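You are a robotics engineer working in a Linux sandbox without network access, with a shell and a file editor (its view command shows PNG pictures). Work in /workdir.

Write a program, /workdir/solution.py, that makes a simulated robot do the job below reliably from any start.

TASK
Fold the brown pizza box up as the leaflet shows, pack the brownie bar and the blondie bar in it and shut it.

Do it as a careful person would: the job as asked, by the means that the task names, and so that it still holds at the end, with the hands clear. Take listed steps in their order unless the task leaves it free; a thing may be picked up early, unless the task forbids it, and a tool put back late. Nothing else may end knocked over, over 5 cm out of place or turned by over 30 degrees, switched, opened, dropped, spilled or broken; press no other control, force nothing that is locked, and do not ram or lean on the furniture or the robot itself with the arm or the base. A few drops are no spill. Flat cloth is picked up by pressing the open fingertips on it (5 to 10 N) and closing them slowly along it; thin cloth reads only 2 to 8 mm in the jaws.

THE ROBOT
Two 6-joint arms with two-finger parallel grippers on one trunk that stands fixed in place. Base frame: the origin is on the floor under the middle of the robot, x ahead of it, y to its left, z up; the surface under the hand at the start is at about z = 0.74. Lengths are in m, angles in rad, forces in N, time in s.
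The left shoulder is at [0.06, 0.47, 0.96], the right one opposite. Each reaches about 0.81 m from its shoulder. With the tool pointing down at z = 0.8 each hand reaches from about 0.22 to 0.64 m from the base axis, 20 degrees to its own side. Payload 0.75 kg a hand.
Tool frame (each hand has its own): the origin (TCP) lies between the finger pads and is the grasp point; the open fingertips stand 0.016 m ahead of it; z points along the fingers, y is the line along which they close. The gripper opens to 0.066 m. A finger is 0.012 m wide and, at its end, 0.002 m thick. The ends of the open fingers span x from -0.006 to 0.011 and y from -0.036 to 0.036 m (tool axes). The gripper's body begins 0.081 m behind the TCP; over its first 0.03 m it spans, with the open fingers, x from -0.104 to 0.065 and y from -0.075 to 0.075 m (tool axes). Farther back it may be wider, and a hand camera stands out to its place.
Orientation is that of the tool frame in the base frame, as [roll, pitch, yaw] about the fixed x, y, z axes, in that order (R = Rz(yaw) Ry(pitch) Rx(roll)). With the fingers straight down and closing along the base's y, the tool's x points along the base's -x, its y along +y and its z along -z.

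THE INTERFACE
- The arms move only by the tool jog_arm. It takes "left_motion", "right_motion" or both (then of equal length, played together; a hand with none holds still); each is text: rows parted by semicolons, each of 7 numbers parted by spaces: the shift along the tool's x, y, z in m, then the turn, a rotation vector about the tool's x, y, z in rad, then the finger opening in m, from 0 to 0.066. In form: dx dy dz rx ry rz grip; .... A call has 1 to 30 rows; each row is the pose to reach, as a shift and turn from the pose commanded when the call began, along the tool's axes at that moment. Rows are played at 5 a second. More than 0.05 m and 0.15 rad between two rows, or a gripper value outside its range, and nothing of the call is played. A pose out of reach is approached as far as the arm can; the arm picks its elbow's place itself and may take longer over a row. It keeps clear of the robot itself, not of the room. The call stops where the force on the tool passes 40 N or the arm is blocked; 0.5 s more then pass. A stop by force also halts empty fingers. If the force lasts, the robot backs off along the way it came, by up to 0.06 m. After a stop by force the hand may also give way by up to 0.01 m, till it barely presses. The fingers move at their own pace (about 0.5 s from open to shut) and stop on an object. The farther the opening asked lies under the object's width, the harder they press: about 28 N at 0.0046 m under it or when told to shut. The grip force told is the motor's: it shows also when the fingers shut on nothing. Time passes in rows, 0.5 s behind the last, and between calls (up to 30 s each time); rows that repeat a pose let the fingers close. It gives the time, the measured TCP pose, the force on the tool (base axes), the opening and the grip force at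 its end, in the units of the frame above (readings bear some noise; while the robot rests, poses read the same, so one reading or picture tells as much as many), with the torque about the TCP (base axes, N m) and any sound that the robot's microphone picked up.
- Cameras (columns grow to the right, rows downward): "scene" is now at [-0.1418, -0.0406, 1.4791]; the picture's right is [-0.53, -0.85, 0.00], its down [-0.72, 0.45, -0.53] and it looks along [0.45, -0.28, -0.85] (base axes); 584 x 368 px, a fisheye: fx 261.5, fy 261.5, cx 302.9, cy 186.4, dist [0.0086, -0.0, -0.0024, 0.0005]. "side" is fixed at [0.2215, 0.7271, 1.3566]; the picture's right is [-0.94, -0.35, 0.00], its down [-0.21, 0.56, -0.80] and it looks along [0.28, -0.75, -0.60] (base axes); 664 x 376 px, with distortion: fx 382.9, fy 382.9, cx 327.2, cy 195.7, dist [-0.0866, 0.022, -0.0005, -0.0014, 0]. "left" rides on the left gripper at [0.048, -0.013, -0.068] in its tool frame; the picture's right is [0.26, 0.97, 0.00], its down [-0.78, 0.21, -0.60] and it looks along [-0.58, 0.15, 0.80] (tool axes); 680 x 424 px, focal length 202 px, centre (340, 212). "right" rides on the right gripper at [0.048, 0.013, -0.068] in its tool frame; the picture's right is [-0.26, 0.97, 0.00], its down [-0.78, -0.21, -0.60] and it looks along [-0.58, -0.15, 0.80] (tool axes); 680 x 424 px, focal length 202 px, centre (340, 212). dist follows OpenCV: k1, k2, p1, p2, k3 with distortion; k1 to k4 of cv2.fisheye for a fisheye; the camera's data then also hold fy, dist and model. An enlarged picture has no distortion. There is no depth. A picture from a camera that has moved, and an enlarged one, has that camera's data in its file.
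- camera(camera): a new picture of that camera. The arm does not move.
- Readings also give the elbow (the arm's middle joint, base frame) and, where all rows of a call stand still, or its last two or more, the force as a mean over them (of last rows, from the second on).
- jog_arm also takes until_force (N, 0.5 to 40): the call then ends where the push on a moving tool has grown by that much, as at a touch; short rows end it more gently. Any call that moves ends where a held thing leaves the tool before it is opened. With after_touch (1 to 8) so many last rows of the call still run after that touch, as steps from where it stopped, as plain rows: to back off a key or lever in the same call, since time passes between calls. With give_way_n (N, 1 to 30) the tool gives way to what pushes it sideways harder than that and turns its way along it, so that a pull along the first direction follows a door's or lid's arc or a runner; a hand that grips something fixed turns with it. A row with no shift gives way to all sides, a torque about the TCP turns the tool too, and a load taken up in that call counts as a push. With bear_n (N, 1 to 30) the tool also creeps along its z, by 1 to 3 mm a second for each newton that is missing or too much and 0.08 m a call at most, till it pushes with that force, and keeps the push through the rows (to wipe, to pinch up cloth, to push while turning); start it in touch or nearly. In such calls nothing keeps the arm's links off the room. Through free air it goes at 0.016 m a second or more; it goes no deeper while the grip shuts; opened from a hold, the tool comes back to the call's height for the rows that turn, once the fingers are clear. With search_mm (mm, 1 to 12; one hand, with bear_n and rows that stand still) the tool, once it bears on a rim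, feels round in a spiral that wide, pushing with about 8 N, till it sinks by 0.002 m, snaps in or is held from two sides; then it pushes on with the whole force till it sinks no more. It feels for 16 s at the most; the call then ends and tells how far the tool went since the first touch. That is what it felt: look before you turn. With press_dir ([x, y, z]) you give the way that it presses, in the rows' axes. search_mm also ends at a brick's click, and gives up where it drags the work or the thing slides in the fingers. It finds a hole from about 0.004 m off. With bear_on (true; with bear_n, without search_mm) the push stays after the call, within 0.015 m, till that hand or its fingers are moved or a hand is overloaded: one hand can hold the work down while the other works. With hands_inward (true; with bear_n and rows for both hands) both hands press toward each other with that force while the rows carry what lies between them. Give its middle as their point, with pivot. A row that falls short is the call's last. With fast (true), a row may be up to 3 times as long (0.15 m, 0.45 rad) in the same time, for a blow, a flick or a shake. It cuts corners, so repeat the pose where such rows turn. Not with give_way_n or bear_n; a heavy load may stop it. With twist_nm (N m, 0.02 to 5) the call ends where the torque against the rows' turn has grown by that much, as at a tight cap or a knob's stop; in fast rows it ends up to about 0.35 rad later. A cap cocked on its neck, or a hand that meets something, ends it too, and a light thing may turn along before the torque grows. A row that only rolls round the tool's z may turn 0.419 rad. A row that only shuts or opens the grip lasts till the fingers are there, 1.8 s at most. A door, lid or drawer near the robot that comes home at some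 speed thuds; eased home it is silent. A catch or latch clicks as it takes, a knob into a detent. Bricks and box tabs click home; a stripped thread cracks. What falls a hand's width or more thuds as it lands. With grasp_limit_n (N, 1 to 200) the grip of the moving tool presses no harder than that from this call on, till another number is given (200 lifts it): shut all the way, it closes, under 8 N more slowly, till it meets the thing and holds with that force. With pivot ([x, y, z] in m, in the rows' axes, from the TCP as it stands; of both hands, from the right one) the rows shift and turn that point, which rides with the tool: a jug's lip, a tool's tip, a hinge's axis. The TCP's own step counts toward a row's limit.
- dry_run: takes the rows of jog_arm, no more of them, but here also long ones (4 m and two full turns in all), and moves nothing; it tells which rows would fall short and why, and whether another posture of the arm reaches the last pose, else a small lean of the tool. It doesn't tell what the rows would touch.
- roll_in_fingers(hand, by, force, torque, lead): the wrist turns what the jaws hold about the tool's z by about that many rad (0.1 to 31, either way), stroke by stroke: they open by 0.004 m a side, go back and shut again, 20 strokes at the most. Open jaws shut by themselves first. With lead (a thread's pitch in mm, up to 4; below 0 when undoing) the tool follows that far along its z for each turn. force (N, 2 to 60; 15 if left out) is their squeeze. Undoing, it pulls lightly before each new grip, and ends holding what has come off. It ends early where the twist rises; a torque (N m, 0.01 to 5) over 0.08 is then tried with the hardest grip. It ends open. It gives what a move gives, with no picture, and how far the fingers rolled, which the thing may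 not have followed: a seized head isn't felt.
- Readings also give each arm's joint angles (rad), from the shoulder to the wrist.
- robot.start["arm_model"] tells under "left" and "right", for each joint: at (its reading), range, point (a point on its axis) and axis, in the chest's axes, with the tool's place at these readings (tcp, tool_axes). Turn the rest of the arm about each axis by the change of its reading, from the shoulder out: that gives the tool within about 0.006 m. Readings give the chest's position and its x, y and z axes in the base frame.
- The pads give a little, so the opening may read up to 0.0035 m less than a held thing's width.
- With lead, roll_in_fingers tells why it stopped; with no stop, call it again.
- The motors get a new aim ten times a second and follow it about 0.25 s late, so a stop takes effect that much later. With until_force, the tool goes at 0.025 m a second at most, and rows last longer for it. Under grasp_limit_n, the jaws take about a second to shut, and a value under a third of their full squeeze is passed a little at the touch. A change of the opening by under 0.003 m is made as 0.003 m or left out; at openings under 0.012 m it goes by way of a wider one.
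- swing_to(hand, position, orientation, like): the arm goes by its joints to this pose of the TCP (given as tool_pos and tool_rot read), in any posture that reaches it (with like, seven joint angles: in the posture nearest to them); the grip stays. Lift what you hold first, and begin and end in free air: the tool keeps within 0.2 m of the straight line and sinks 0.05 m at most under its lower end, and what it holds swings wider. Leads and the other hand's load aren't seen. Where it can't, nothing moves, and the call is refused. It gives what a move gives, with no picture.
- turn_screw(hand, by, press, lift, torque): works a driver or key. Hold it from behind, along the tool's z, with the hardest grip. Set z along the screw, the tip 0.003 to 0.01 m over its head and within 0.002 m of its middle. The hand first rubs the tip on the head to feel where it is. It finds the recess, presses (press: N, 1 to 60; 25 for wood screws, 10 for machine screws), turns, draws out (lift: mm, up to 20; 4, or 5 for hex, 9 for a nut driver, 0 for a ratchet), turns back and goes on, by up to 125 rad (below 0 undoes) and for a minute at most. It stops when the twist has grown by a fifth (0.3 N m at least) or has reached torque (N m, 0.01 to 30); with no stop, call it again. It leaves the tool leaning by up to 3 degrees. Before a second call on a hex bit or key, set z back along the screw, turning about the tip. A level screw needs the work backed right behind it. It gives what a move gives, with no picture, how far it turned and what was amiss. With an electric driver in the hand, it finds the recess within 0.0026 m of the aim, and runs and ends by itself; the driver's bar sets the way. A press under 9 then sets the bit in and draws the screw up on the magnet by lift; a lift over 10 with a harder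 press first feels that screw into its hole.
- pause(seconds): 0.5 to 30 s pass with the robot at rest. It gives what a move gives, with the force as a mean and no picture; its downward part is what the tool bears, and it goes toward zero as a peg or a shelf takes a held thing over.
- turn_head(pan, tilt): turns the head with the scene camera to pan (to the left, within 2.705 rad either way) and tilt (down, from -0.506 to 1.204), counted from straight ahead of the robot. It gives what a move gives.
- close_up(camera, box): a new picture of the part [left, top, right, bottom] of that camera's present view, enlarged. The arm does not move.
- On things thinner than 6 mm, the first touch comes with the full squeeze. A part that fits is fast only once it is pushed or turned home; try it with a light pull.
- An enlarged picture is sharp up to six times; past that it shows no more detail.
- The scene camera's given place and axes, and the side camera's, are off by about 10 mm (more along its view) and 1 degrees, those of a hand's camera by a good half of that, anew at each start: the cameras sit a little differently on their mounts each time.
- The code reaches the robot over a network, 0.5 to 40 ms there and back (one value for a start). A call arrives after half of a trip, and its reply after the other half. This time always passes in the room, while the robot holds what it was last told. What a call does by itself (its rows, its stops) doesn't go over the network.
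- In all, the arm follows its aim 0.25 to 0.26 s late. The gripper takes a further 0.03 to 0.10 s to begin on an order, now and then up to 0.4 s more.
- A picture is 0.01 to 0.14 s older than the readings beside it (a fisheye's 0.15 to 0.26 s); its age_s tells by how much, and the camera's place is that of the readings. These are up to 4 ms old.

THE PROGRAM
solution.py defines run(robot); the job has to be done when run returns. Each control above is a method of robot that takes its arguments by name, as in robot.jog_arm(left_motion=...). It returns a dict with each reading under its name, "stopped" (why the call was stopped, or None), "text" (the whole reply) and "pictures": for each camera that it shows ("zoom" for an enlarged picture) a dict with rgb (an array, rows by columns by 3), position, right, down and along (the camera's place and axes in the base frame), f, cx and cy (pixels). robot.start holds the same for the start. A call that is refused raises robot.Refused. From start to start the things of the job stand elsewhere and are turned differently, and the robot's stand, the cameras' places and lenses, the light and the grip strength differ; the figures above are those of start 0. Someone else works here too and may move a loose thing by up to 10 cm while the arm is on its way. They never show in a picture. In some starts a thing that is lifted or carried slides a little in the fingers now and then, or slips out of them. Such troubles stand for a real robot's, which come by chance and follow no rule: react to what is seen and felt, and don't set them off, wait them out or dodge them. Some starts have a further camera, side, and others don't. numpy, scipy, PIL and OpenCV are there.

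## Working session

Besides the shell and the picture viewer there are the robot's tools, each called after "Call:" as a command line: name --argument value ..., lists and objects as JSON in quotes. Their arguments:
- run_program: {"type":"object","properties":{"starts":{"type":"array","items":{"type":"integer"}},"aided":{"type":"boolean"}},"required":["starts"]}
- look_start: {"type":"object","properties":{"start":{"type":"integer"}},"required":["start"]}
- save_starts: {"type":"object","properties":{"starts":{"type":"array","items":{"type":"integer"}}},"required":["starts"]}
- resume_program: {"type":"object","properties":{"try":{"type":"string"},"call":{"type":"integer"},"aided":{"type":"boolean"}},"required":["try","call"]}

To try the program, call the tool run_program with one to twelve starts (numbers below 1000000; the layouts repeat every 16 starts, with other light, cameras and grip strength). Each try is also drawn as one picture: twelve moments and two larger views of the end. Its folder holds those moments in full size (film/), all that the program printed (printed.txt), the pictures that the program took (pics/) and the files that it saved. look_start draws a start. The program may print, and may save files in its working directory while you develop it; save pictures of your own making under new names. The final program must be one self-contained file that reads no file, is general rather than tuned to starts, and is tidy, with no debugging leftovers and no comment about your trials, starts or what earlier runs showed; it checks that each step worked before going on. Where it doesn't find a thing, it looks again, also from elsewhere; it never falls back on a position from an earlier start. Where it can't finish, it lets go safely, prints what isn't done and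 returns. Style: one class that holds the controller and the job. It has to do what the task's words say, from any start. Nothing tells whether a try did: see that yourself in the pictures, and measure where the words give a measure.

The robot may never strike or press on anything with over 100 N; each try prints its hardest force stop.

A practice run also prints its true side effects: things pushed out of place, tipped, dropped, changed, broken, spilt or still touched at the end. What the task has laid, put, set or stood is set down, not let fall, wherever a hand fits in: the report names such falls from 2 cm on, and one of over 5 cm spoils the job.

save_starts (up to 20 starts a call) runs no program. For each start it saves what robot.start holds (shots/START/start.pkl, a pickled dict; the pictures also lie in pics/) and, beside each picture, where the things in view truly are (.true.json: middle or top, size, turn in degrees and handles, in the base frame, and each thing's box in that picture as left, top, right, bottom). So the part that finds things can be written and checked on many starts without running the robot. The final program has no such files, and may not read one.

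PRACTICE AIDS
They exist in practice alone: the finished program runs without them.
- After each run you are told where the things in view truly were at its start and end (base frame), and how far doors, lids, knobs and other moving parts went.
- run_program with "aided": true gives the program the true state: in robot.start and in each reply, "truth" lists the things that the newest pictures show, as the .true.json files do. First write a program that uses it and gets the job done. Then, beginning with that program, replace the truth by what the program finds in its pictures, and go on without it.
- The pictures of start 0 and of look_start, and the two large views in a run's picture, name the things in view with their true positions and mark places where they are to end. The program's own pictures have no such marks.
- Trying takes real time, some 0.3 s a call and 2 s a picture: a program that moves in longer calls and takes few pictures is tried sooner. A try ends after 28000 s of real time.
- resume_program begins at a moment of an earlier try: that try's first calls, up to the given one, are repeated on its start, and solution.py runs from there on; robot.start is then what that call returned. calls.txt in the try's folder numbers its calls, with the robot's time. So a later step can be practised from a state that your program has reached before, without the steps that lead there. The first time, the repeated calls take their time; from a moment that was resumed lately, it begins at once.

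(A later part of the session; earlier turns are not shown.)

Call:
run_program --starts '[48,49,50,51,52,53,54,55]' --aided true

```text
start 48: the program ran to its end; ended at 993 s after 487 calls; force stops 0; side effects: none; picture: runs/064_start48/film.png
truly, at the start (base frame, m): brown pizza box middle [0.379, -0.023, 0.741], turned 23.0 degrees; brownie bar middle [0.297, -0.291, 0.75], turned 17.0 degrees; brown pizza box inside top [0.379, -0.022, 0.742], turned 23.0 degrees; blondie bar middle [0.534, -0.29, 0.75], turned 3.0 degrees; brown pizza box left side middle [0.272, -0.069, 0.741], turned to 0.0 degrees (shut 90.0, open 0.0); brown pizza box left back ear middle [0.225, 0.041, 0.741], turned to 0.0 degrees (shut 90.0, open 0.0); brown pizza box back wall middle [0.331, 0.088, 0.741], turned to -0.0 degrees (shut 90.0, open 0.0); brown pizza box left front ear middle [0.32, -0.181, 0.741], turned to -0.0 degrees (shut 90.0, open 0.0); brown pizza box front wall middle [0.427, -0.134, 0.741], turned to -0.0 degrees (shut 90.0, open 0.0); brown pizza box left lid wing middle [0.184, 0.156, 0.741], turned to 0.0 degrees (shut 90.0, open 0.0); brown pizza box right side middle [0.487, 0.023, 0.741], turned to 0.0 degrees (shut 90.0, open 0.0); brown pizza box wall top middle [0.438, -0.16, 0.741], turned to -0.0 degrees (shut 90.0, open 0.0); brown pizza box lid middle [0.285, 0.195, 0.741], turned to 0.0 degrees (shut 90.0, open 0.0); brown pizza box right back ear middle [0.439, 0.133, 0.741], turned to 0.0 degrees (shut 90.0, open 0.0); brown pizza box inner wall middle [0.449, -0.186, 0.741], turned to -0.0 degrees (shut 90.0, open 0.0); brown pizza box right front ear middle [0.534, -0.088, 0.741], turned to -0.0 degrees (shut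 90.0, open 0.0)
truly, at the end (base frame, m): brown pizza box middle [0.408, -0.038, 0.741], turned 11.0 degrees; brownie bar middle [0.42, -0.059, 0.752], turned -168.0 degrees; brown pizza box inside top [0.408, -0.037, 0.742], turned 11.0 degrees; blondie bar middle [0.402, 0.003, 0.752], turned 11.0 degrees; brown pizza box left front ear middle [0.365, -0.141, 0.767], turned to 89.6 degrees (shut 90.0, open 0.0); brown pizza box wall top middle [0.426, -0.129, 0.793], turned to 86.7 degrees (shut 90.0, open 0.0); brown pizza box front wall middle [0.426, -0.131, 0.767], turned to 89.5 degrees (shut 90.0, open 0.0); brown pizza box inner wall middle [0.425, -0.126, 0.768], turned to 92.5 degrees (shut 90.0, open 0.0); brown pizza box lid flap middle [0.424, -0.123, 0.77], turned to 87.2 degrees (shut 90.0, open 0.0); brown pizza box right front ear middle [0.486, -0.117, 0.767], turned to 89.6 degrees (shut 90.0, open 0.0); brown pizza box left lid wing middle [0.322, -0.053, 0.771], turned to 91.0 degrees (shut 90.0, open 0.0); brown pizza box left side middle [0.318, -0.056, 0.767], turned to 89.4 degrees (shut 90.0, open 0.0); brown pizza box back wall middle [0.39, 0.056, 0.767], turned to 87.7 degrees (shut 90.0, open 0.0); brown pizza box lid middle [0.407, -0.033, 0.792], turned to 92.7 degrees (shut 90.0, open 0.0); brown pizza box left back ear middle [0.328, 0.041, 0.767], turned to 89.5 degrees (shut 90.0, open 0.0); brown pizza box right back ear middle [0.453, 0.064, 0.767], turned to 89.5 degrees (shut 90.0, open 0.0)
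truly, parts that move: brown pizza box left side turns from 90 (shut) to 0 (open) degrees: 0 at the start, 0 to 140.9 on the way, 89.4 at the end; brown pizza box left back ear turns from 90 (shut) to 0 (open) degrees: 0 at the start, -6.5 to 149.1 on the way, 89.5 at the end; brown pizza box back wall turns from 90 (shut) to 0 (open) degrees: -0 at the start, -0.3 to 90.5 on the way, 87.7 at the end; brown pizza box left front ear turns from 90 (shut) to 0 (open) degrees: -0 at the start, -6.6 to 134.1 on the way, 89.6 at the end; brown pizza box front wall turns from 90 (shut) to 0 (open) degrees: -0 at the start, -0.1 to 90.5 on the way, 89.5 at the end; brown pizza box left lid wing turns from 90 (shut) to 0 (open) degrees: 0 at the start, 0 to 152.4 on the way, 91 at the end; brown pizza box right side turns from 90 (shut) to 0 (open) degrees: 0 at the start, 0 to 143.6 on the way, 89.4 at the end; brown pizza box wall top turns from 90 (shut) to 0 (open) degrees: -0 at the start, -0 to 90.7 on the way, 86.7 at the end
2 setbacks

start 49: the program ran to its end; ended at 1056 s after 487 calls; force stops 5, the hardest at 62 N; side effects: none; picture: runs/064_start49/film.png
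truly, at the start (base frame, m): brown pizza box middle [0.434, 0.038, 0.741], turned 12.0 degrees; brownie bar middle [0.328, -0.312, 0.75], turned 1.0 degrees; brown pizza box inside top [0.434, 0.039, 0.742], turned 12.0 degrees; blondie bar middle [0.521, -0.363, 0.75], turned 18.0 degrees; brown pizza box left side middle [0.319, 0.014, 0.741], turned to 0.0 degrees (shut 90.0, open 0.0); brown pizza box left back ear middle [0.295, 0.131, 0.741], turned to 0.0 degrees (shut 90.0, open 0.0); brown pizza box left front ear middle [0.345, -0.105, 0.741], turned to -0.0 degrees (shut 90.0, open 0.0); brown pizza box back wall middle [0.409, 0.156, 0.741], turned to -0.0 degrees (shut 90.0, open 0.0); brown pizza box front wall middle [0.459, -0.08, 0.741], turned to -0.0 degrees (shut 90.0, open 0.0); brown pizza box wall top middle [0.465, -0.108, 0.741], turned to -0.0 degrees (shut 90.0, open 0.0); brown pizza box right side middle [0.548, 0.063, 0.741], turned to 0.0 degrees (shut 90.0, open 0.0); brown pizza box inner wall middle [0.471, -0.135, 0.741], turned to -0.0 degrees (shut 90.0, open 0.0); brown pizza box right back ear middle [0.523, 0.18, 0.741], turned to 0.0 degrees (shut 90.0, open 0.0); brown pizza box right front ear middle [0.573, -0.056, 0.741], turned to -0.0 degrees (shut 90.0, open 0.0); brown pizza box left lid wing middle [0.278, 0.252, 0.741], turned to 0.0 degrees (shut 90.0, open 0.0); brown pizza box lid middle [0.384, 0.271, 0.741], turned to 0.0 degrees (shut 90.0, open 0.0)
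truly, at the end (base frame, m): brown pizza box middle [0.411, -0.035, 0.741], turned 11.0 degrees; brownie bar middle [0.422, -0.056, 0.752], turned 12.0 degrees; brown pizza box inside top [0.411, -0.034, 0.742], turned 11.0 degrees; blondie bar middle [0.403, 0.006, 0.752], turned 11.0 degrees; brown pizza box lid flap middle [0.349, 0.294, 0.785], turned to 65.6 degrees (shut 90.0, open 0.0); brown pizza box left lid wing middle [0.282, 0.184, 0.777], turned to 92.6 degrees (shut 90.0, open 0.0); brown pizza box right lid wing middle [0.453, 0.216, 0.777], turned to 90.8 degrees (shut 90.0, open 0.0); brown pizza box lid middle [0.367, 0.198, 0.756], turned to -2.4 degrees (shut 90.0, open 0.0); brown pizza box left front ear middle [0.367, -0.137, 0.767], turned to 89.6 degrees (shut 90.0, open 0.0); brown pizza box wall top middle [0.428, -0.126, 0.793], turned to 86.4 degrees (shut 90.0, open 0.0); brown pizza box front wall middle [0.429, -0.128, 0.767], turned to 89.5 degrees (shut 90.0, open 0.0); brown pizza box inner wall middle [0.428, -0.123, 0.768], turned to 92.8 degrees (shut 90.0, open 0.0); brown pizza box right front ear middle [0.489, -0.114, 0.767], turned to 89.6 degrees (shut 90.0, open 0.0); brown pizza box back wall middle [0.389, 0.083, 0.744], turned to 7.7 degrees (shut 90.0, open 0.0); brown pizza box left back ear middle [0.331, 0.046, 0.767], turned to 85.6 degrees (shut 90.0, open 0.0); brown pizza box left side middle [0.321, -0.052, 0.767], turned to 89.2 degrees (shut 90.0, open 0.0)
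truly, parts that move: brown pizza box left side turns from 90 (shut) to 0 (open) degrees: 0 at the start, 0 to 145.7 on the way, 89.2 at the end; brown pizza box left back ear turns from 90 (shut) to 0 (open) degrees: 0 at the start, -17.5 to 148.9 on the way, 85.6 at the end; brown pizza box left front ear turns from 90 (shut) to 0 (open) degrees: -0 at the start, -17.6 to 134.7 on the way, 89.6 at the end; brown pizza box back wall turns from 90 (shut) to 0 (open) degrees: -0 at the start, -0.8 to 90.5 on the way, 7.7 at the end; brown pizza box front wall turns from 90 (shut) to 0 (open) degrees: -0 at the start, -0.2 to 94.4 on the way, 89.5 at the end; brown pizza box wall top turns from 90 (shut) to 0 (open) degrees: -0 at the start, -0 to 89.6 on the way, 86.4 at the end; brown pizza box right side turns from 90 (shut) to 0 (open) degrees: 0 at the start, 0 to 143.9 on the way, 89.2 at the end; brown pizza box inner wall turns from 90 (shut) to 0 (open) degrees: -0 at the start, -0 to 125.6 on the way, 92.8 at the end
6 setbacks Not done (stopped in row 30 (left hand): the force on the tool passed its limit at 40 N (the readings are from after the stop); the commanded pose is now the measured one): shutting the lid

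start 50: the program ran to its end; ended at 875 s after 422 calls; force stops 0; side effects: brownie bar was let fall 5 cm into its place; picture: runs/064_start50/film.png
truly, at the start (base frame, m): brown pizza box middle [0.359, -0.051, 0.741], turned 2.0 degrees; brownie bar middle [0.309, -0.322, 0.75], turned 11.0 degrees; brown pizza box inside top [0.359, -0.05, 0.742], turned 2.0 degrees; blondie bar middle [0.451, -0.327, 0.75], turned 1.0 degrees; brown pizza box back wall middle [0.354, 0.07, 0.741], turned to -0.0 degrees (shut 90.0, open 0.0); brown pizza box left back ear middle [0.237, 0.064, 0.741], turned to 0.0 degrees (shut 90.0, open 0.0); brown pizza box left side middle [0.242, -0.055, 0.741], turned to 0.0 degrees (shut 90.0, open 0.0); brown pizza box right back ear middle [0.471, 0.074, 0.741], turned to 0.0 degrees (shut 90.0, open 0.0); brown pizza box right side middle [0.476, -0.046, 0.741], turned to 0.0 degrees (shut 90.0, open 0.0); brown pizza box lid middle [0.349, 0.187, 0.741], turned to 0.0 degrees (shut 90.0, open 0.0); brown pizza box front wall middle [0.364, -0.171, 0.741], turned to -0.0 degrees (shut 90.0, open 0.0); brown pizza box left lid wing middle [0.241, 0.186, 0.741], turned to 0.0 degrees (shut 90.0, open 0.0); brown pizza box right lid wing middle [0.458, 0.195, 0.741], turned to 0.0 degrees (shut 90.0, open 0.0); brown pizza box wall top middle [0.365, -0.2, 0.741], turned to -0.0 degrees (shut 90.0, open 0.0); brown pizza box left front ear middle [0.247, -0.177, 0.741], turned to -0.0 degrees (shut 90.0, open 0.0); brown pizza box inner wall middle [0.366, -0.228, 0.741], turned to -0.0 degrees (shut 90.0, open 0.0)
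truly, at the end (base frame, m): brown pizza box middle [0.344, -0.246, 0.741], turned 12.0 degrees; brownie bar middle [0.349, -0.287, 0.752], turned 13.0 degrees; brown pizza box inside top [0.344, -0.244, 0.742], turned 12.0 degrees; blondie bar middle [0.335, -0.2, 0.752], turned 14.0 degrees; brown pizza box wall top middle [0.363, -0.336, 0.793], turned to 86.1 degrees (shut 90.0, open 0.0); brown pizza box left front ear middle [0.303, -0.349, 0.767], turned to 89.6 degrees (shut 90.0, open 0.0); brown pizza box inner wall middle [0.363, -0.333, 0.768], turned to 93.1 degrees (shut 90.0, open 0.0); brown pizza box front wall middle [0.364, -0.338, 0.767], turned to 89.5 degrees (shut 90.0, open 0.0); brown pizza box left side middle [0.254, -0.265, 0.767], turned to 89.1 degrees (shut 90.0, open 0.0); brown pizza box right front ear middle [0.424, -0.323, 0.767], turned to 89.6 degrees (shut 90.0, open 0.0); brown pizza box right side middle [0.433, -0.226, 0.767], turned to 89.4 degrees (shut 90.0, open 0.0); brown pizza box left back ear middle [0.262, -0.167, 0.767], turned to 85.3 degrees (shut 90.0, open 0.0); brown pizza box right back ear middle [0.386, -0.136, 0.767], turned to 76.7 degrees (shut 90.0, open 0.0); brown pizza box back wall middle [0.318, -0.128, 0.741], turned to 0.0 degrees (shut 90.0, open 0.0); brown pizza box lid flap middle [0.272, 0.084, 0.764], turned to 65.1 degrees (shut 90.0, open 0.0); brown pizza box right lid wing middle [0.378, 0.009, 0.763], turned to 91.3 degrees (shut 90.0, open 0.0)
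truly, parts that move: brown pizza box back wall turns from 90 (shut) to 0 (open) degrees: -0 at the start, -0.5 to 90.5 on the way, 0 at the end; brown pizza box left back ear turns from 90 (shut) to 0 (open) degrees: 0 at the start, -11.6 to 148 on the way, 85.3 at the end; brown pizza box left side turns from 90 (shut) to 0 (open) degrees: 0 at the start, 0 to 143.3 on the way, 89.1 at the end; brown pizza box right back ear turns from 90 (shut) to 0 (open) degrees: 0 at the start, -19 to 152.1 on the way, 76.7 at the end; brown pizza box right side turns from 90 (shut) to 0 (open) degrees: 0 at the start, 0 to 146.3 on the way, 89.4 at the end; brown pizza box lid turns from 90 (shut) to 0 (open) degrees: 0 at the start, -4.8 to 91.3 on the way, 1 at the end; brown pizza box front wall turns from 90 (shut) to 0 (open) degrees: -0 at the start, -0.2 to 93.5 on the way, 89.5 at the end; brown pizza box left lid wing turns from 90 (shut) to 0 (open) degrees: 0 at the start, 0 to 153.3 on the way, 91.4 at the end
5 setbacks Not done (a pose is out of reach): shutting the lid

start 51: the program ran to its end; ended at 985 s after 475 calls; force stops 0; side effects: none; picture: runs/064_start51/film.png
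truly, at the start (base frame, m): brown pizza box middle [0.314, 0.155, 0.741], turned 40.0 degrees; brownie bar middle [0.482, -0.091, 0.75], turned 43.0 degrees; brown pizza box inside top [0.313, 0.156, 0.742], turned 40.0 degrees; blondie bar middle [0.623, -0.092, 0.75], turned 31.0 degrees; brown pizza box right side middle [0.404, 0.23, 0.741], turned to 0.0 degrees (shut 90.0, open 0.0); brown pizza box right back ear middle [0.326, 0.322, 0.741], turned to 0.0 degrees (shut 90.0, open 0.0); brown pizza box back wall middle [0.236, 0.248, 0.741], turned to -0.0 degrees (shut 90.0, open 0.0); brown pizza box right front ear middle [0.482, 0.137, 0.741], turned to -0.0 degrees (shut 90.0, open 0.0); brown pizza box front wall middle [0.392, 0.063, 0.741], turned to -0.0 degrees (shut 90.0, open 0.0); brown pizza box wall top middle [0.41, 0.041, 0.741], turned to -0.0 degrees (shut 90.0, open 0.0); brown pizza box left side middle [0.224, 0.08, 0.741], turned to 0.0 degrees (shut 90.0, open 0.0); brown pizza box inner wall middle [0.428, 0.019, 0.741], turned to -0.0 degrees (shut 90.0, open 0.0); brown pizza box left back ear middle [0.147, 0.172, 0.741], turned to 0.0 degrees (shut 90.0, open 0.0); brown pizza box right lid wing middle [0.242, 0.41, 0.741], turned to 0.0 degrees (shut 90.0, open 0.0); brown pizza box lid middle [0.161, 0.337, 0.741], turned to 0.0 degrees (shut 90.0, open 0.0); brown pizza box left front ear middle [0.303, -0.013, 0.741], turned to -0.0 degrees (shut 90.0, open 0.0)
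truly, at the end (base frame, m): brown pizza box middle [0.41, -0.034, 0.741], turned 10.0 degrees; brownie bar middle [0.429, -0.055, 0.752], turned 11.0 degrees; brown pizza box inside top [0.41, -0.033, 0.742], turned 10.0 degrees; blondie bar middle [0.412, 0.006, 0.752], turned 10.0 degrees; brown pizza box left front ear middle [0.365, -0.136, 0.767], turned to 89.6 degrees (shut 90.0, open 0.0); brown pizza box wall top middle [0.426, -0.125, 0.793], turned to 88.0 degrees (shut 90.0, open 0.0); brown pizza box front wall middle [0.427, -0.128, 0.767], turned to 89.5 degrees (shut 90.0, open 0.0); brown pizza box lid flap middle [0.426, -0.12, 0.771], turned to 90.2 degrees (shut 90.0, open 0.0); brown pizza box inner wall middle [0.426, -0.123, 0.768], turned to 91.2 degrees (shut 90.0, open 0.0); leaflet middle [0.553, 0.503, 0.873], turned -55.0 degrees; brown pizza box right front ear middle [0.488, -0.114, 0.767], turned to 89.6 degrees (shut 90.0, open 0.0); brown pizza box left lid wing middle [0.324, -0.05, 0.772], turned to 91.6 degrees (shut 90.0, open 0.0); brown pizza box left side middle [0.32, -0.051, 0.767], turned to 89.2 degrees (shut 90.0, open 0.0); brown pizza box lid middle [0.409, -0.031, 0.793], turned to 90.0 degrees (shut 90.0, open 0.0); brown pizza box back wall middle [0.393, 0.059, 0.767], turned to 90.0 degrees (shut 90.0, open 0.0); brown pizza box left back ear middle [0.331, 0.045, 0.767], turned to 89.6 degrees (shut 90.0, open 0.0)
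truly, parts that move: brown pizza box right side turns from 90 (shut) to 0 (open) degrees: 0 at the start, 0 to 142.1 on the way, 89.2 at the end; brown pizza box right back ear turns from 90 (shut) to 0 (open) degrees: 0 at the start, -9 to 152.4 on the way, 89.6 at the end; brown pizza box back wall turns from 90 (shut) to 0 (open) degrees: -0 at the start, -1.2 to 90.5 on the way, 90 at the end; brown pizza box right front ear turns from 90 (shut) to 0 (open) degrees: -0 at the start, -9 to 136.5 on the way, 89.6 at the end; brown pizza box front wall turns from 90 (shut) to 0 (open) degrees: -0 at the start, -0.1 to 91 on the way, 89.5 at the end; brown pizza box wall top turns from 90 (shut) to 0 (open) degrees: -0 at the start, -0.3 to 90.6 on the way, 88 at the end; brown pizza box left side turns from 90 (shut) to 0 (open) degrees: 0 at the start, 0 to 143.8 on the way, 89.2 at the end; brown pizza box inner wall turns from 90 (shut) to 0 (open) degrees: -0 at the start, -0 to 125.6 on the way, 91.2 at the end
2 setbacks

start 52: the program ran to its end; ended at 856 s after 401 calls; force stops 0; side effects: none; picture: runs/064_start52/film.png
truly, at the start (base frame, m): brown pizza box middle [0.343, -0.025, 0.741], turned -17.0 degrees; brownie bar middle [0.293, -0.313, 0.75], turned 20.0 degrees; brown pizza box inside top [0.343, -0.024, 0.742], turned -17.0 degrees; blondie bar middle [0.483, -0.318, 0.75], turned -19.0 degrees; brown pizza box left side middle [0.231, 0.009, 0.741], turned to 0.0 degrees (shut 90.0, open 0.0); brown pizza box inner wall middle [0.291, -0.194, 0.741], turned to -0.0 degrees (shut 90.0, open 0.0); brown pizza box left back ear middle [0.266, 0.124, 0.741], turned to 0.0 degrees (shut 90.0, open 0.0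); brown pizza box back wall middle [0.378, 0.091, 0.741], turned to -0.0 degrees (shut 90.0, open 0.0); brown pizza box front wall middle [0.308, -0.14, 0.741], turned to -0.0 degrees (shut 90.0, open 0.0); brown pizza box left front ear middle [0.196, -0.107, 0.741], turned to -0.0 degrees (shut 90.0, open 0.0); brown pizza box wall top middle [0.3, -0.168, 0.741], turned to -0.0 degrees (shut 90.0, open 0.0); brown pizza box right side middle [0.455, -0.059, 0.741], turned to 0.0 degrees (shut 90.0, open 0.0); brown pizza box right front ear middle [0.419, -0.175, 0.741], turned to -0.0 degrees (shut 90.0, open 0.0); brown pizza box right back ear middle [0.489, 0.056, 0.741], turned to 0.0 degrees (shut 90.0, open 0.0); brown pizza box lid middle [0.412, 0.203, 0.741], turned to 0.0 degrees (shut 90.0, open 0.0); brown pizza box left lid wing middle [0.309, 0.238, 0.741], turned to 0.0 degrees (shut 90.0, open 0.0)
truly, at the end (base frame, m): brown pizza box middle [0.406, -0.06, 0.741], turned 8.0 degrees; brownie bar middle [0.425, -0.083, 0.752], turned 8.0 degrees; brown pizza box inside top [0.406, -0.059, 0.742], turned 8.0 degrees; blondie bar middle [0.399, -0.019, 0.752], turned 8.0 degrees; brown pizza box wall top middle [0.418, -0.152, 0.793], turned to 86.5 degrees (shut 90.0, open 0.0); brown pizza box left front ear middle [0.357, -0.16, 0.767], turned to 89.6 degrees (shut 90.0, open 0.0); brown pizza box front wall middle [0.419, -0.154, 0.767], turned to 89.5 degrees (shut 90.0, open 0.0); brown pizza box inner wall middle [0.418, -0.149, 0.768], turned to 92.7 degrees (shut 90.0, open 0.0); brown pizza box lid flap middle [0.418, -0.146, 0.766], turned to 87.9 degrees (shut 90.0, open 0.0); brown pizza box left lid wing middle [0.32, -0.071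, 0.77], turned to 91.1 degrees (shut 90.0, open 0.0); brown pizza box left side middle [0.316, -0.072, 0.767], turned to 89.4 degrees (shut 90.0, open 0.0); brown pizza box lid middle [0.406, -0.056, 0.791], turned to 92.3 degrees (shut 90.0, open 0.0); brown pizza box back wall middle [0.394, 0.034, 0.767], turned to 89.1 degrees (shut 90.0, open 0.0); brown pizza box left back ear middle [0.331, 0.023, 0.767], turned to 89.6 degrees (shut 90.0, open 0.0); brown pizza box right back ear middle [0.457, 0.04, 0.767], turned to 89.5 degrees (shut 90.0, open 0.0); brown pizza box right lid wing middle [0.492, -0.048, 0.77], turned to 91.4 degrees (shut 90.0, open 0.0)
truly, parts that move: brown pizza box left side turns from 90 (shut) to 0 (open) degrees: 0 at the start, 0 to 142.1 on the way, 89.4 at the end; brown pizza box inner wall turns from 90 (shut) to 0 (open) degrees: -0 at the start, -0 to 125.6 on the way, 92.7 at the end; brown pizza box left back ear turns from 90 (shut) to 0 (open) degrees: 0 at the start, -5.7 to 149 on the way, 89.6 at the end; brown pizza box back wall turns from 90 (shut) to 0 (open) degrees: -0 at the start, -0.5 to 90.5 on the way, 89.1 at the end; brown pizza box front wall turns from 90 (shut) to 0 (open) degrees: -0 at the start, -0.2 to 90.5 on the way, 89.5 at the end; brown pizza box left front ear turns from 90 (shut) to 0 (open) degrees: -0 at the start, -5.5 to 134.4 on the way, 89.6 at the end; brown pizza box wall top turns from 90 (shut) to 0 (open) degrees: -0 at the start, -0 to 90.7 on the way, 86.5 at the end; brown pizza box right side turns from 90 (shut) to 0 (open) degrees: 0 at the start, 0 to 145.6 on the way, 89.3 at the end
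2 setbacks

start 53: the program ran to its end; ended at 844 s after 386 calls; force stops 0; side effects: none; picture: runs/064_start53/film.png
truly, at the start (base frame, m): brown pizza box middle [0.396, -0.021, 0.741], turned -16.0 degrees; brownie bar middle [0.284, -0.301, 0.75], turned 9.0 degrees; brown pizza box inside top [0.397, -0.02, 0.742], turned -16.0 degrees; blondie bar middle [0.453, -0.312, 0.75], turned 29.0 degrees; brown pizza box left side middle [0.284, 0.011, 0.741], turned to 0.0 degrees (shut 90.0, open 0.0); brown pizza box left front ear middle [0.251, -0.106, 0.741], turned to -0.0 degrees (shut 90.0, open 0.0); brown pizza box left back ear middle [0.317, 0.127, 0.741], turned to 0.0 degrees (shut 90.0, open 0.0); brown pizza box front wall middle [0.363, -0.137, 0.741], turned to -0.0 degrees (shut 90.0, open 0.0); brown pizza box wall top middle [0.355, -0.164, 0.741], turned to -0.0 degrees (shut 90.0, open 0.0); brown pizza box back wall middle [0.429, 0.095, 0.741], turned to -0.0 degrees (shut 90.0, open 0.0); brown pizza box inner wall middle [0.348, -0.191, 0.741], turned to -0.0 degrees (shut 90.0, open 0.0); brown pizza box right side middle [0.509, -0.053, 0.741], turned to 0.0 degrees (shut 90.0, open 0.0); brown pizza box right front ear middle [0.475, -0.17, 0.741], turned to -0.0 degrees (shut 90.0, open 0.0); brown pizza box left lid wing middle [0.358, 0.241, 0.741], turned to 0.0 degrees (shut 90.0, open 0.0); brown pizza box right back ear middle [0.541, 0.063, 0.741], turned to 0.0 degrees (shut 90.0, open 0.0); brown pizza box lid middle [0.461, 0.208, 0.741], turned to 0.0 degrees (shut 90.0, open 0.0)
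truly, at the end (base frame, m): brown pizza box middle [0.415, -0.052, 0.741], turned 10.0 degrees; brownie bar middle [0.403, -0.076, 0.752], turned -169.0 degrees; brown pizza box inside top [0.414, -0.05, 0.742], turned 10.0 degrees; blondie bar middle [0.41, -0.009, 0.752], turned 10.0 degrees; brown pizza box left front ear middle [0.37, -0.153, 0.767], turned to 89.6 degrees (shut 90.0, open 0.0); brown pizza box wall top middle [0.431, -0.143, 0.793], turned to 87.6 degrees (shut 90.0, open 0.0); brown pizza box front wall middle [0.431, -0.145, 0.767], turned to 89.5 degrees (shut 90.0, open 0.0); brown pizza box inner wall middle [0.43, -0.14, 0.768], turned to 91.6 degrees (shut 90.0, open 0.0); brown pizza box lid flap middle [0.43, -0.137, 0.768], turned to 87.6 degrees (shut 90.0, open 0.0); brown pizza box right front ear middle [0.492, -0.132, 0.767], turned to 89.6 degrees (shut 90.0, open 0.0); brown pizza box left lid wing middle [0.329, -0.065, 0.771], turned to 90.9 degrees (shut 90.0, open 0.0); brown pizza box left side middle [0.325, -0.067, 0.767], turned to 89.3 degrees (shut 90.0, open 0.0); brown pizza box lid middle [0.414, -0.047, 0.791], turned to 92.4 degrees (shut 90.0, open 0.0); brown pizza box back wall middle [0.398, 0.042, 0.767], turned to 88.5 degrees (shut 90.0, open 0.0); brown pizza box left back ear middle [0.336, 0.028, 0.767], turned to 89.5 degrees (shut 90.0, open 0.0); brown pizza box right back ear middle [0.461, 0.051, 0.767], turned to 89.5 degrees (shut 90.0, open 0.0)
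truly, parts that move: brown pizza box left side turns from 90 (shut) to 0 (open) degrees: 0 at the start, 0 to 145.1 on the way, 89.3 at the end; brown pizza box left front ear turns from 90 (shut) to 0 (open) degrees: -0 at the start, -13.8 to 134.9 on the way, 89.6 at the end; brown pizza box left back ear turns from 90 (shut) to 0 (open) degrees: 0 at the start, -14 to 149.2 on the way, 89.5 at the end; brown pizza box front wall turns from 90 (shut) to 0 (open) degrees: -0 at the start, -0.1 to 90.5 on the way, 89.5 at the end; brown pizza box wall top turns from 90 (shut) to 0 (open) degrees: -0 at the start, -0 to 89.9 on the way, 87.6 at the end; brown pizza box back wall turns from 90 (shut) to 0 (open) degrees: -0 at the start, -0.9 to 90.5 on the way, 88.5 at the end; brown pizza box inner wall turns from 90 (shut) to 0 (open) degrees: -0 at the start, -0 to 126.2 on the way, 91.6 at the end; brown pizza box right side turns from 90 (shut) to 0 (open) degrees: 0 at the start, 0 to 139.9 on the way, 89.6 at the end
1 setbacks

start 54: the program ran to its end; ended at 1010 s after 452 calls; force stops 0; side effects: none; picture: runs/064_start54/film.png
truly, at the start (base frame, m): brown pizza box middle [0.323, 0.017, 0.741], turned -20.0 degrees; brownie bar middle [0.306, -0.319, 0.75], turned 12.0 degrees; brown pizza box inside top [0.324, 0.019, 0.742], turned -20.0 degrees; blondie bar middle [0.463, -0.345, 0.75], turned 21.0 degrees; brown pizza box right side middle [0.433, -0.023, 0.741], turned to 0.0 degrees (shut 90.0, open 0.0); brown pizza box front wall middle [0.281, -0.096, 0.741], turned to -0.0 degrees (shut 90.0, open 0.0); brown pizza box right front ear middle [0.39, -0.137, 0.741], turned to -0.0 degrees (shut 90.0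, open 0.0); brown pizza box back wall middle [0.365, 0.131, 0.741], turned to -0.0 degrees (shut 90.0, open 0.0); brown pizza box wall top middle [0.271, -0.122, 0.741], turned to -0.0 degrees (shut 90.0, open 0.0); brown pizza box left side middle [0.213, 0.058, 0.741], turned to 0.0 degrees (shut 90.0, open 0.0); brown pizza box right back ear middle [0.474, 0.089, 0.741], turned to 0.0 degrees (shut 90.0, open 0.0); brown pizza box inner wall middle [0.262, -0.149, 0.741], turned to -0.0 degrees (shut 90.0, open 0.0); brown pizza box left front ear middle [0.172, -0.056, 0.741], turned to -0.0 degrees (shut 90.0, open 0.0); brown pizza box left back ear middle [0.255, 0.171, 0.741], turned to 0.0 degrees (shut 90.0, open 0.0); brown pizza box lid middle [0.406, 0.24, 0.741], turned to 0.0 degrees (shut 90.0, open 0.0); brown pizza box right lid wing middle [0.509, 0.206, 0.741], turned to 0.0 degrees (shut 90.0, open 0.0)
truly, at the end (base frame, m): brown pizza box middle [0.407, -0.053, 0.741], turned 10.0 degrees; brownie bar middle [0.418, -0.076, 0.752], turned 12.0 degrees; brown pizza box inside top [0.407, -0.052, 0.742], turned 10.0 degrees; blondie bar middle [0.401, -0.012, 0.752], turned 11.0 degrees; brown pizza box left front ear middle [0.362, -0.155, 0.767], turned to 89.6 degrees (shut 90.0, open 0.0); brown pizza box wall top middle [0.423, -0.144, 0.793], turned to 85.9 degrees (shut 90.0, open 0.0); brown pizza box front wall middle [0.423, -0.147, 0.767], turned to 89.5 degrees (shut 90.0, open 0.0); brown pizza box inner wall middle [0.423, -0.142, 0.768], turned to 93.3 degrees (shut 90.0, open 0.0); brown pizza box lid flap middle [0.422, -0.139, 0.765], turned to 87.7 degrees (shut 90.0, open 0.0); brown pizza box left lid wing middle [0.321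, -0.067, 0.769], turned to 90.7 degrees (shut 90.0, open 0.0); brown pizza box left side middle [0.317, -0.069, 0.767], turned to 89.6 degrees (shut 90.0, open 0.0); brown pizza box lid middle [0.406, -0.049, 0.79], turned to 92.5 degrees (shut 90.0, open 0.0); brown pizza box back wall middle [0.391, 0.04, 0.767], turned to 89.3 degrees (shut 90.0, open 0.0); brown pizza box left back ear middle [0.329, 0.027, 0.767], turned to 89.6 degrees (shut 90.0, open 0.0); brown pizza box right back ear middle [0.454, 0.049, 0.767], turned to 89.6 degrees (shut 90.0, open 0.0); brown pizza box right lid wing middle [0.493, -0.037, 0.769], turned to 90.9 degrees (shut 90.0, open 0.0)
truly, parts that move: brown pizza box right side turns from 90 (shut) to 0 (open) degrees: 0 at the start, 0 to 141.1 on the way, 89.4 at the end; brown pizza box front wall turns from 90 (shut) to 0 (open) degrees: -0 at the start, -0.2 to 90.5 on the way, 89.5 at the end; brown pizza box right front ear turns from 90 (shut) to 0 (open) degrees: -0 at the start, -6.9 to 134.6 on the way, 89.6 at the end; brown pizza box back wall turns from 90 (shut) to 0 (open) degrees: -0 at the start, -1.9 to 90.5 on the way, 89.3 at the end; brown pizza box wall top turns from 90 (shut) to 0 (open) degrees: -0 at the start, -0 to 91.3 on the way, 85.9 at the end; brown pizza box left side turns from 90 (shut) to 0 (open) degrees: 0 at the start, 0 to 143.9 on the way, 89.6 at the end; brown pizza box right back ear turns from 90 (shut) to 0 (open) degrees: 0 at the start, -6.9 to 150.9 on the way, 89.6 at the end; brown pizza box inner wall turns from 90 (shut) to 0 (open) degrees: -0 at the start, -0 to 125.9 on the way, 93.3 at the end
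3 setbacks

start 55: the program ran to its end; ended at 1121 s after 521 calls; force stops 0; side effects: none; picture: runs/064_start55/film.png
truly, at the start (base frame, m): brown pizza box middle [0.388, 0.051, 0.741], turned 32.0 degrees; brownie bar middle [0.291, -0.314, 0.75], turned 18.0 degrees; brown pizza box inside top [0.388, 0.052, 0.742], turned 32.0 degrees; blondie bar middle [0.513, -0.29, 0.75], turned 16.0 degrees; brown pizza box left side middle [0.29, -0.012, 0.741], turned to 0.0 degrees (shut 90.0, open 0.0); brown pizza box back wall middle [0.324, 0.153, 0.741], turned to -0.0 degrees (shut 90.0, open 0.0); brown pizza box front wall middle [0.453, -0.051, 0.741], turned to -0.0 degrees (shut 90.0, open 0.0); brown pizza box left back ear middle [0.225, 0.09, 0.741], turned to 0.0 degrees (shut 90.0, open 0.0); brown pizza box left front ear middle [0.355, -0.114, 0.741], turned to -0.0 degrees (shut 90.0, open 0.0); brown pizza box right side middle [0.487, 0.114, 0.741], turned to 0.0 degrees (shut 90.0, open 0.0); brown pizza box wall top middle [0.468, -0.075, 0.741], turned to -0.0 degrees (shut 90.0, open 0.0); brown pizza box inner wall middle [0.483, -0.098, 0.741], turned to -0.0 degrees (shut 90.0, open 0.0); brown pizza box right back ear middle [0.422, 0.215, 0.741], turned to 0.0 degrees (shut 90.0, open 0.0); brown pizza box right front ear middle [0.552, 0.011, 0.741], turned to -0.0 degrees (shut 90.0, open 0.0); brown pizza box lid middle [0.261, 0.252, 0.741], turned to 0.0 degrees (shut 90.0, open 0.0); brown pizza box left lid wing middle [0.167, 0.197, 0.741], turned to 0.0 degrees (shut 90.0, open 0.0)
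truly, at the end (base frame, m): brown pizza box middle [0.418, -0.112, 0.741], turned 8.0 degrees; brownie bar middle [0.42, -0.129, 0.752], turned 8.0 degrees; brown pizza box inside top [0.418, -0.111, 0.742], turned 8.0 degrees; blondie bar middle [0.413, -0.078, 0.752], turned 8.0 degrees; brown pizza box wall top middle [0.431, -0.206, 0.795], turned to 37.2 degrees (shut 90.0, open 0.0); brown pizza box left front ear middle [0.367, -0.212, 0.769], turned to 89.4 degrees (shut 90.0, open 0.0); brown pizza box inner wall middle [0.427, -0.182, 0.784], turned to 84.3 degrees (shut 90.0, open 0.0); brown pizza box front wall middle [0.431, -0.206, 0.767], turned to 88.2 degrees (shut 90.0, open 0.0); brown pizza box lid flap middle [0.424, -0.159, 0.78], turned to 108.0 degrees (shut 90.0, open 0.0); brown pizza box left side middle [0.325, -0.124, 0.767], turned to 84.9 degrees (shut 90.0, open 0.0); brown pizza box right front ear middle [0.494, -0.195, 0.769], turned to 89.4 degrees (shut 90.0, open 0.0); brown pizza box left lid wing middle [0.333, -0.091, 0.771], turned to 107.1 degrees (shut 90.0, open 0.0); brown pizza box lid middle [0.413, -0.074, 0.791], turned to 124.1 degrees (shut 90.0, open 0.0); brown pizza box left back ear middle [0.321, -0.06, 0.767], turned to 172.0 degrees (shut 90.0, open 0.0); brown pizza box right side middle [0.51, -0.099, 0.767], turned to 84.9 degrees (shut 90.0, open 0.0); brown pizza box right lid wing middle [0.494, -0.069, 0.771], turned to 107.1 degrees (shut 90.0, open 0.0)
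truly, parts that move: brown pizza box left side turns from 90 (shut) to 0 (open) degrees: 0 at the start, 0 to 143.3 on the way, 84.9 at the end; brown pizza box back wall turns from 90 (shut) to 0 (open) degrees: -0 at the start, -2.6 to 90.5 on the way, 49.3 at the end; brown pizza box front wall turns from 90 (shut) to 0 (open) degrees: -0 at the start, -0.2 to 92.9 on the way, 88.2 at the end; brown pizza box left back ear turns from 90 (shut) to 0 (open) degrees: 0 at the start, -11.1 to 172 on the way, 172 at the end; brown pizza box left front ear turns from 90 (shut) to 0 (open) degrees: -0 at the start, -11.2 to 134.9 on the way, 89.4 at the end; brown pizza box right side turns from 90 (shut) to 0 (open) degrees: 0 at the start, 0 to 144.3 on the way, 84.9 at the end; brown pizza box wall top turns from 90 (shut) to 0 (open) degrees: -0 at the start, -0 to 91.2 on the way, 37.2 at the end; brown pizza box inner wall turns from 90 (shut) to 0 (open) degrees: -0 at the start, -0.1 to 126.1 on the way, 84.3 at the end
7 setbacks Not done (the box is not where it was): shutting the lid
```

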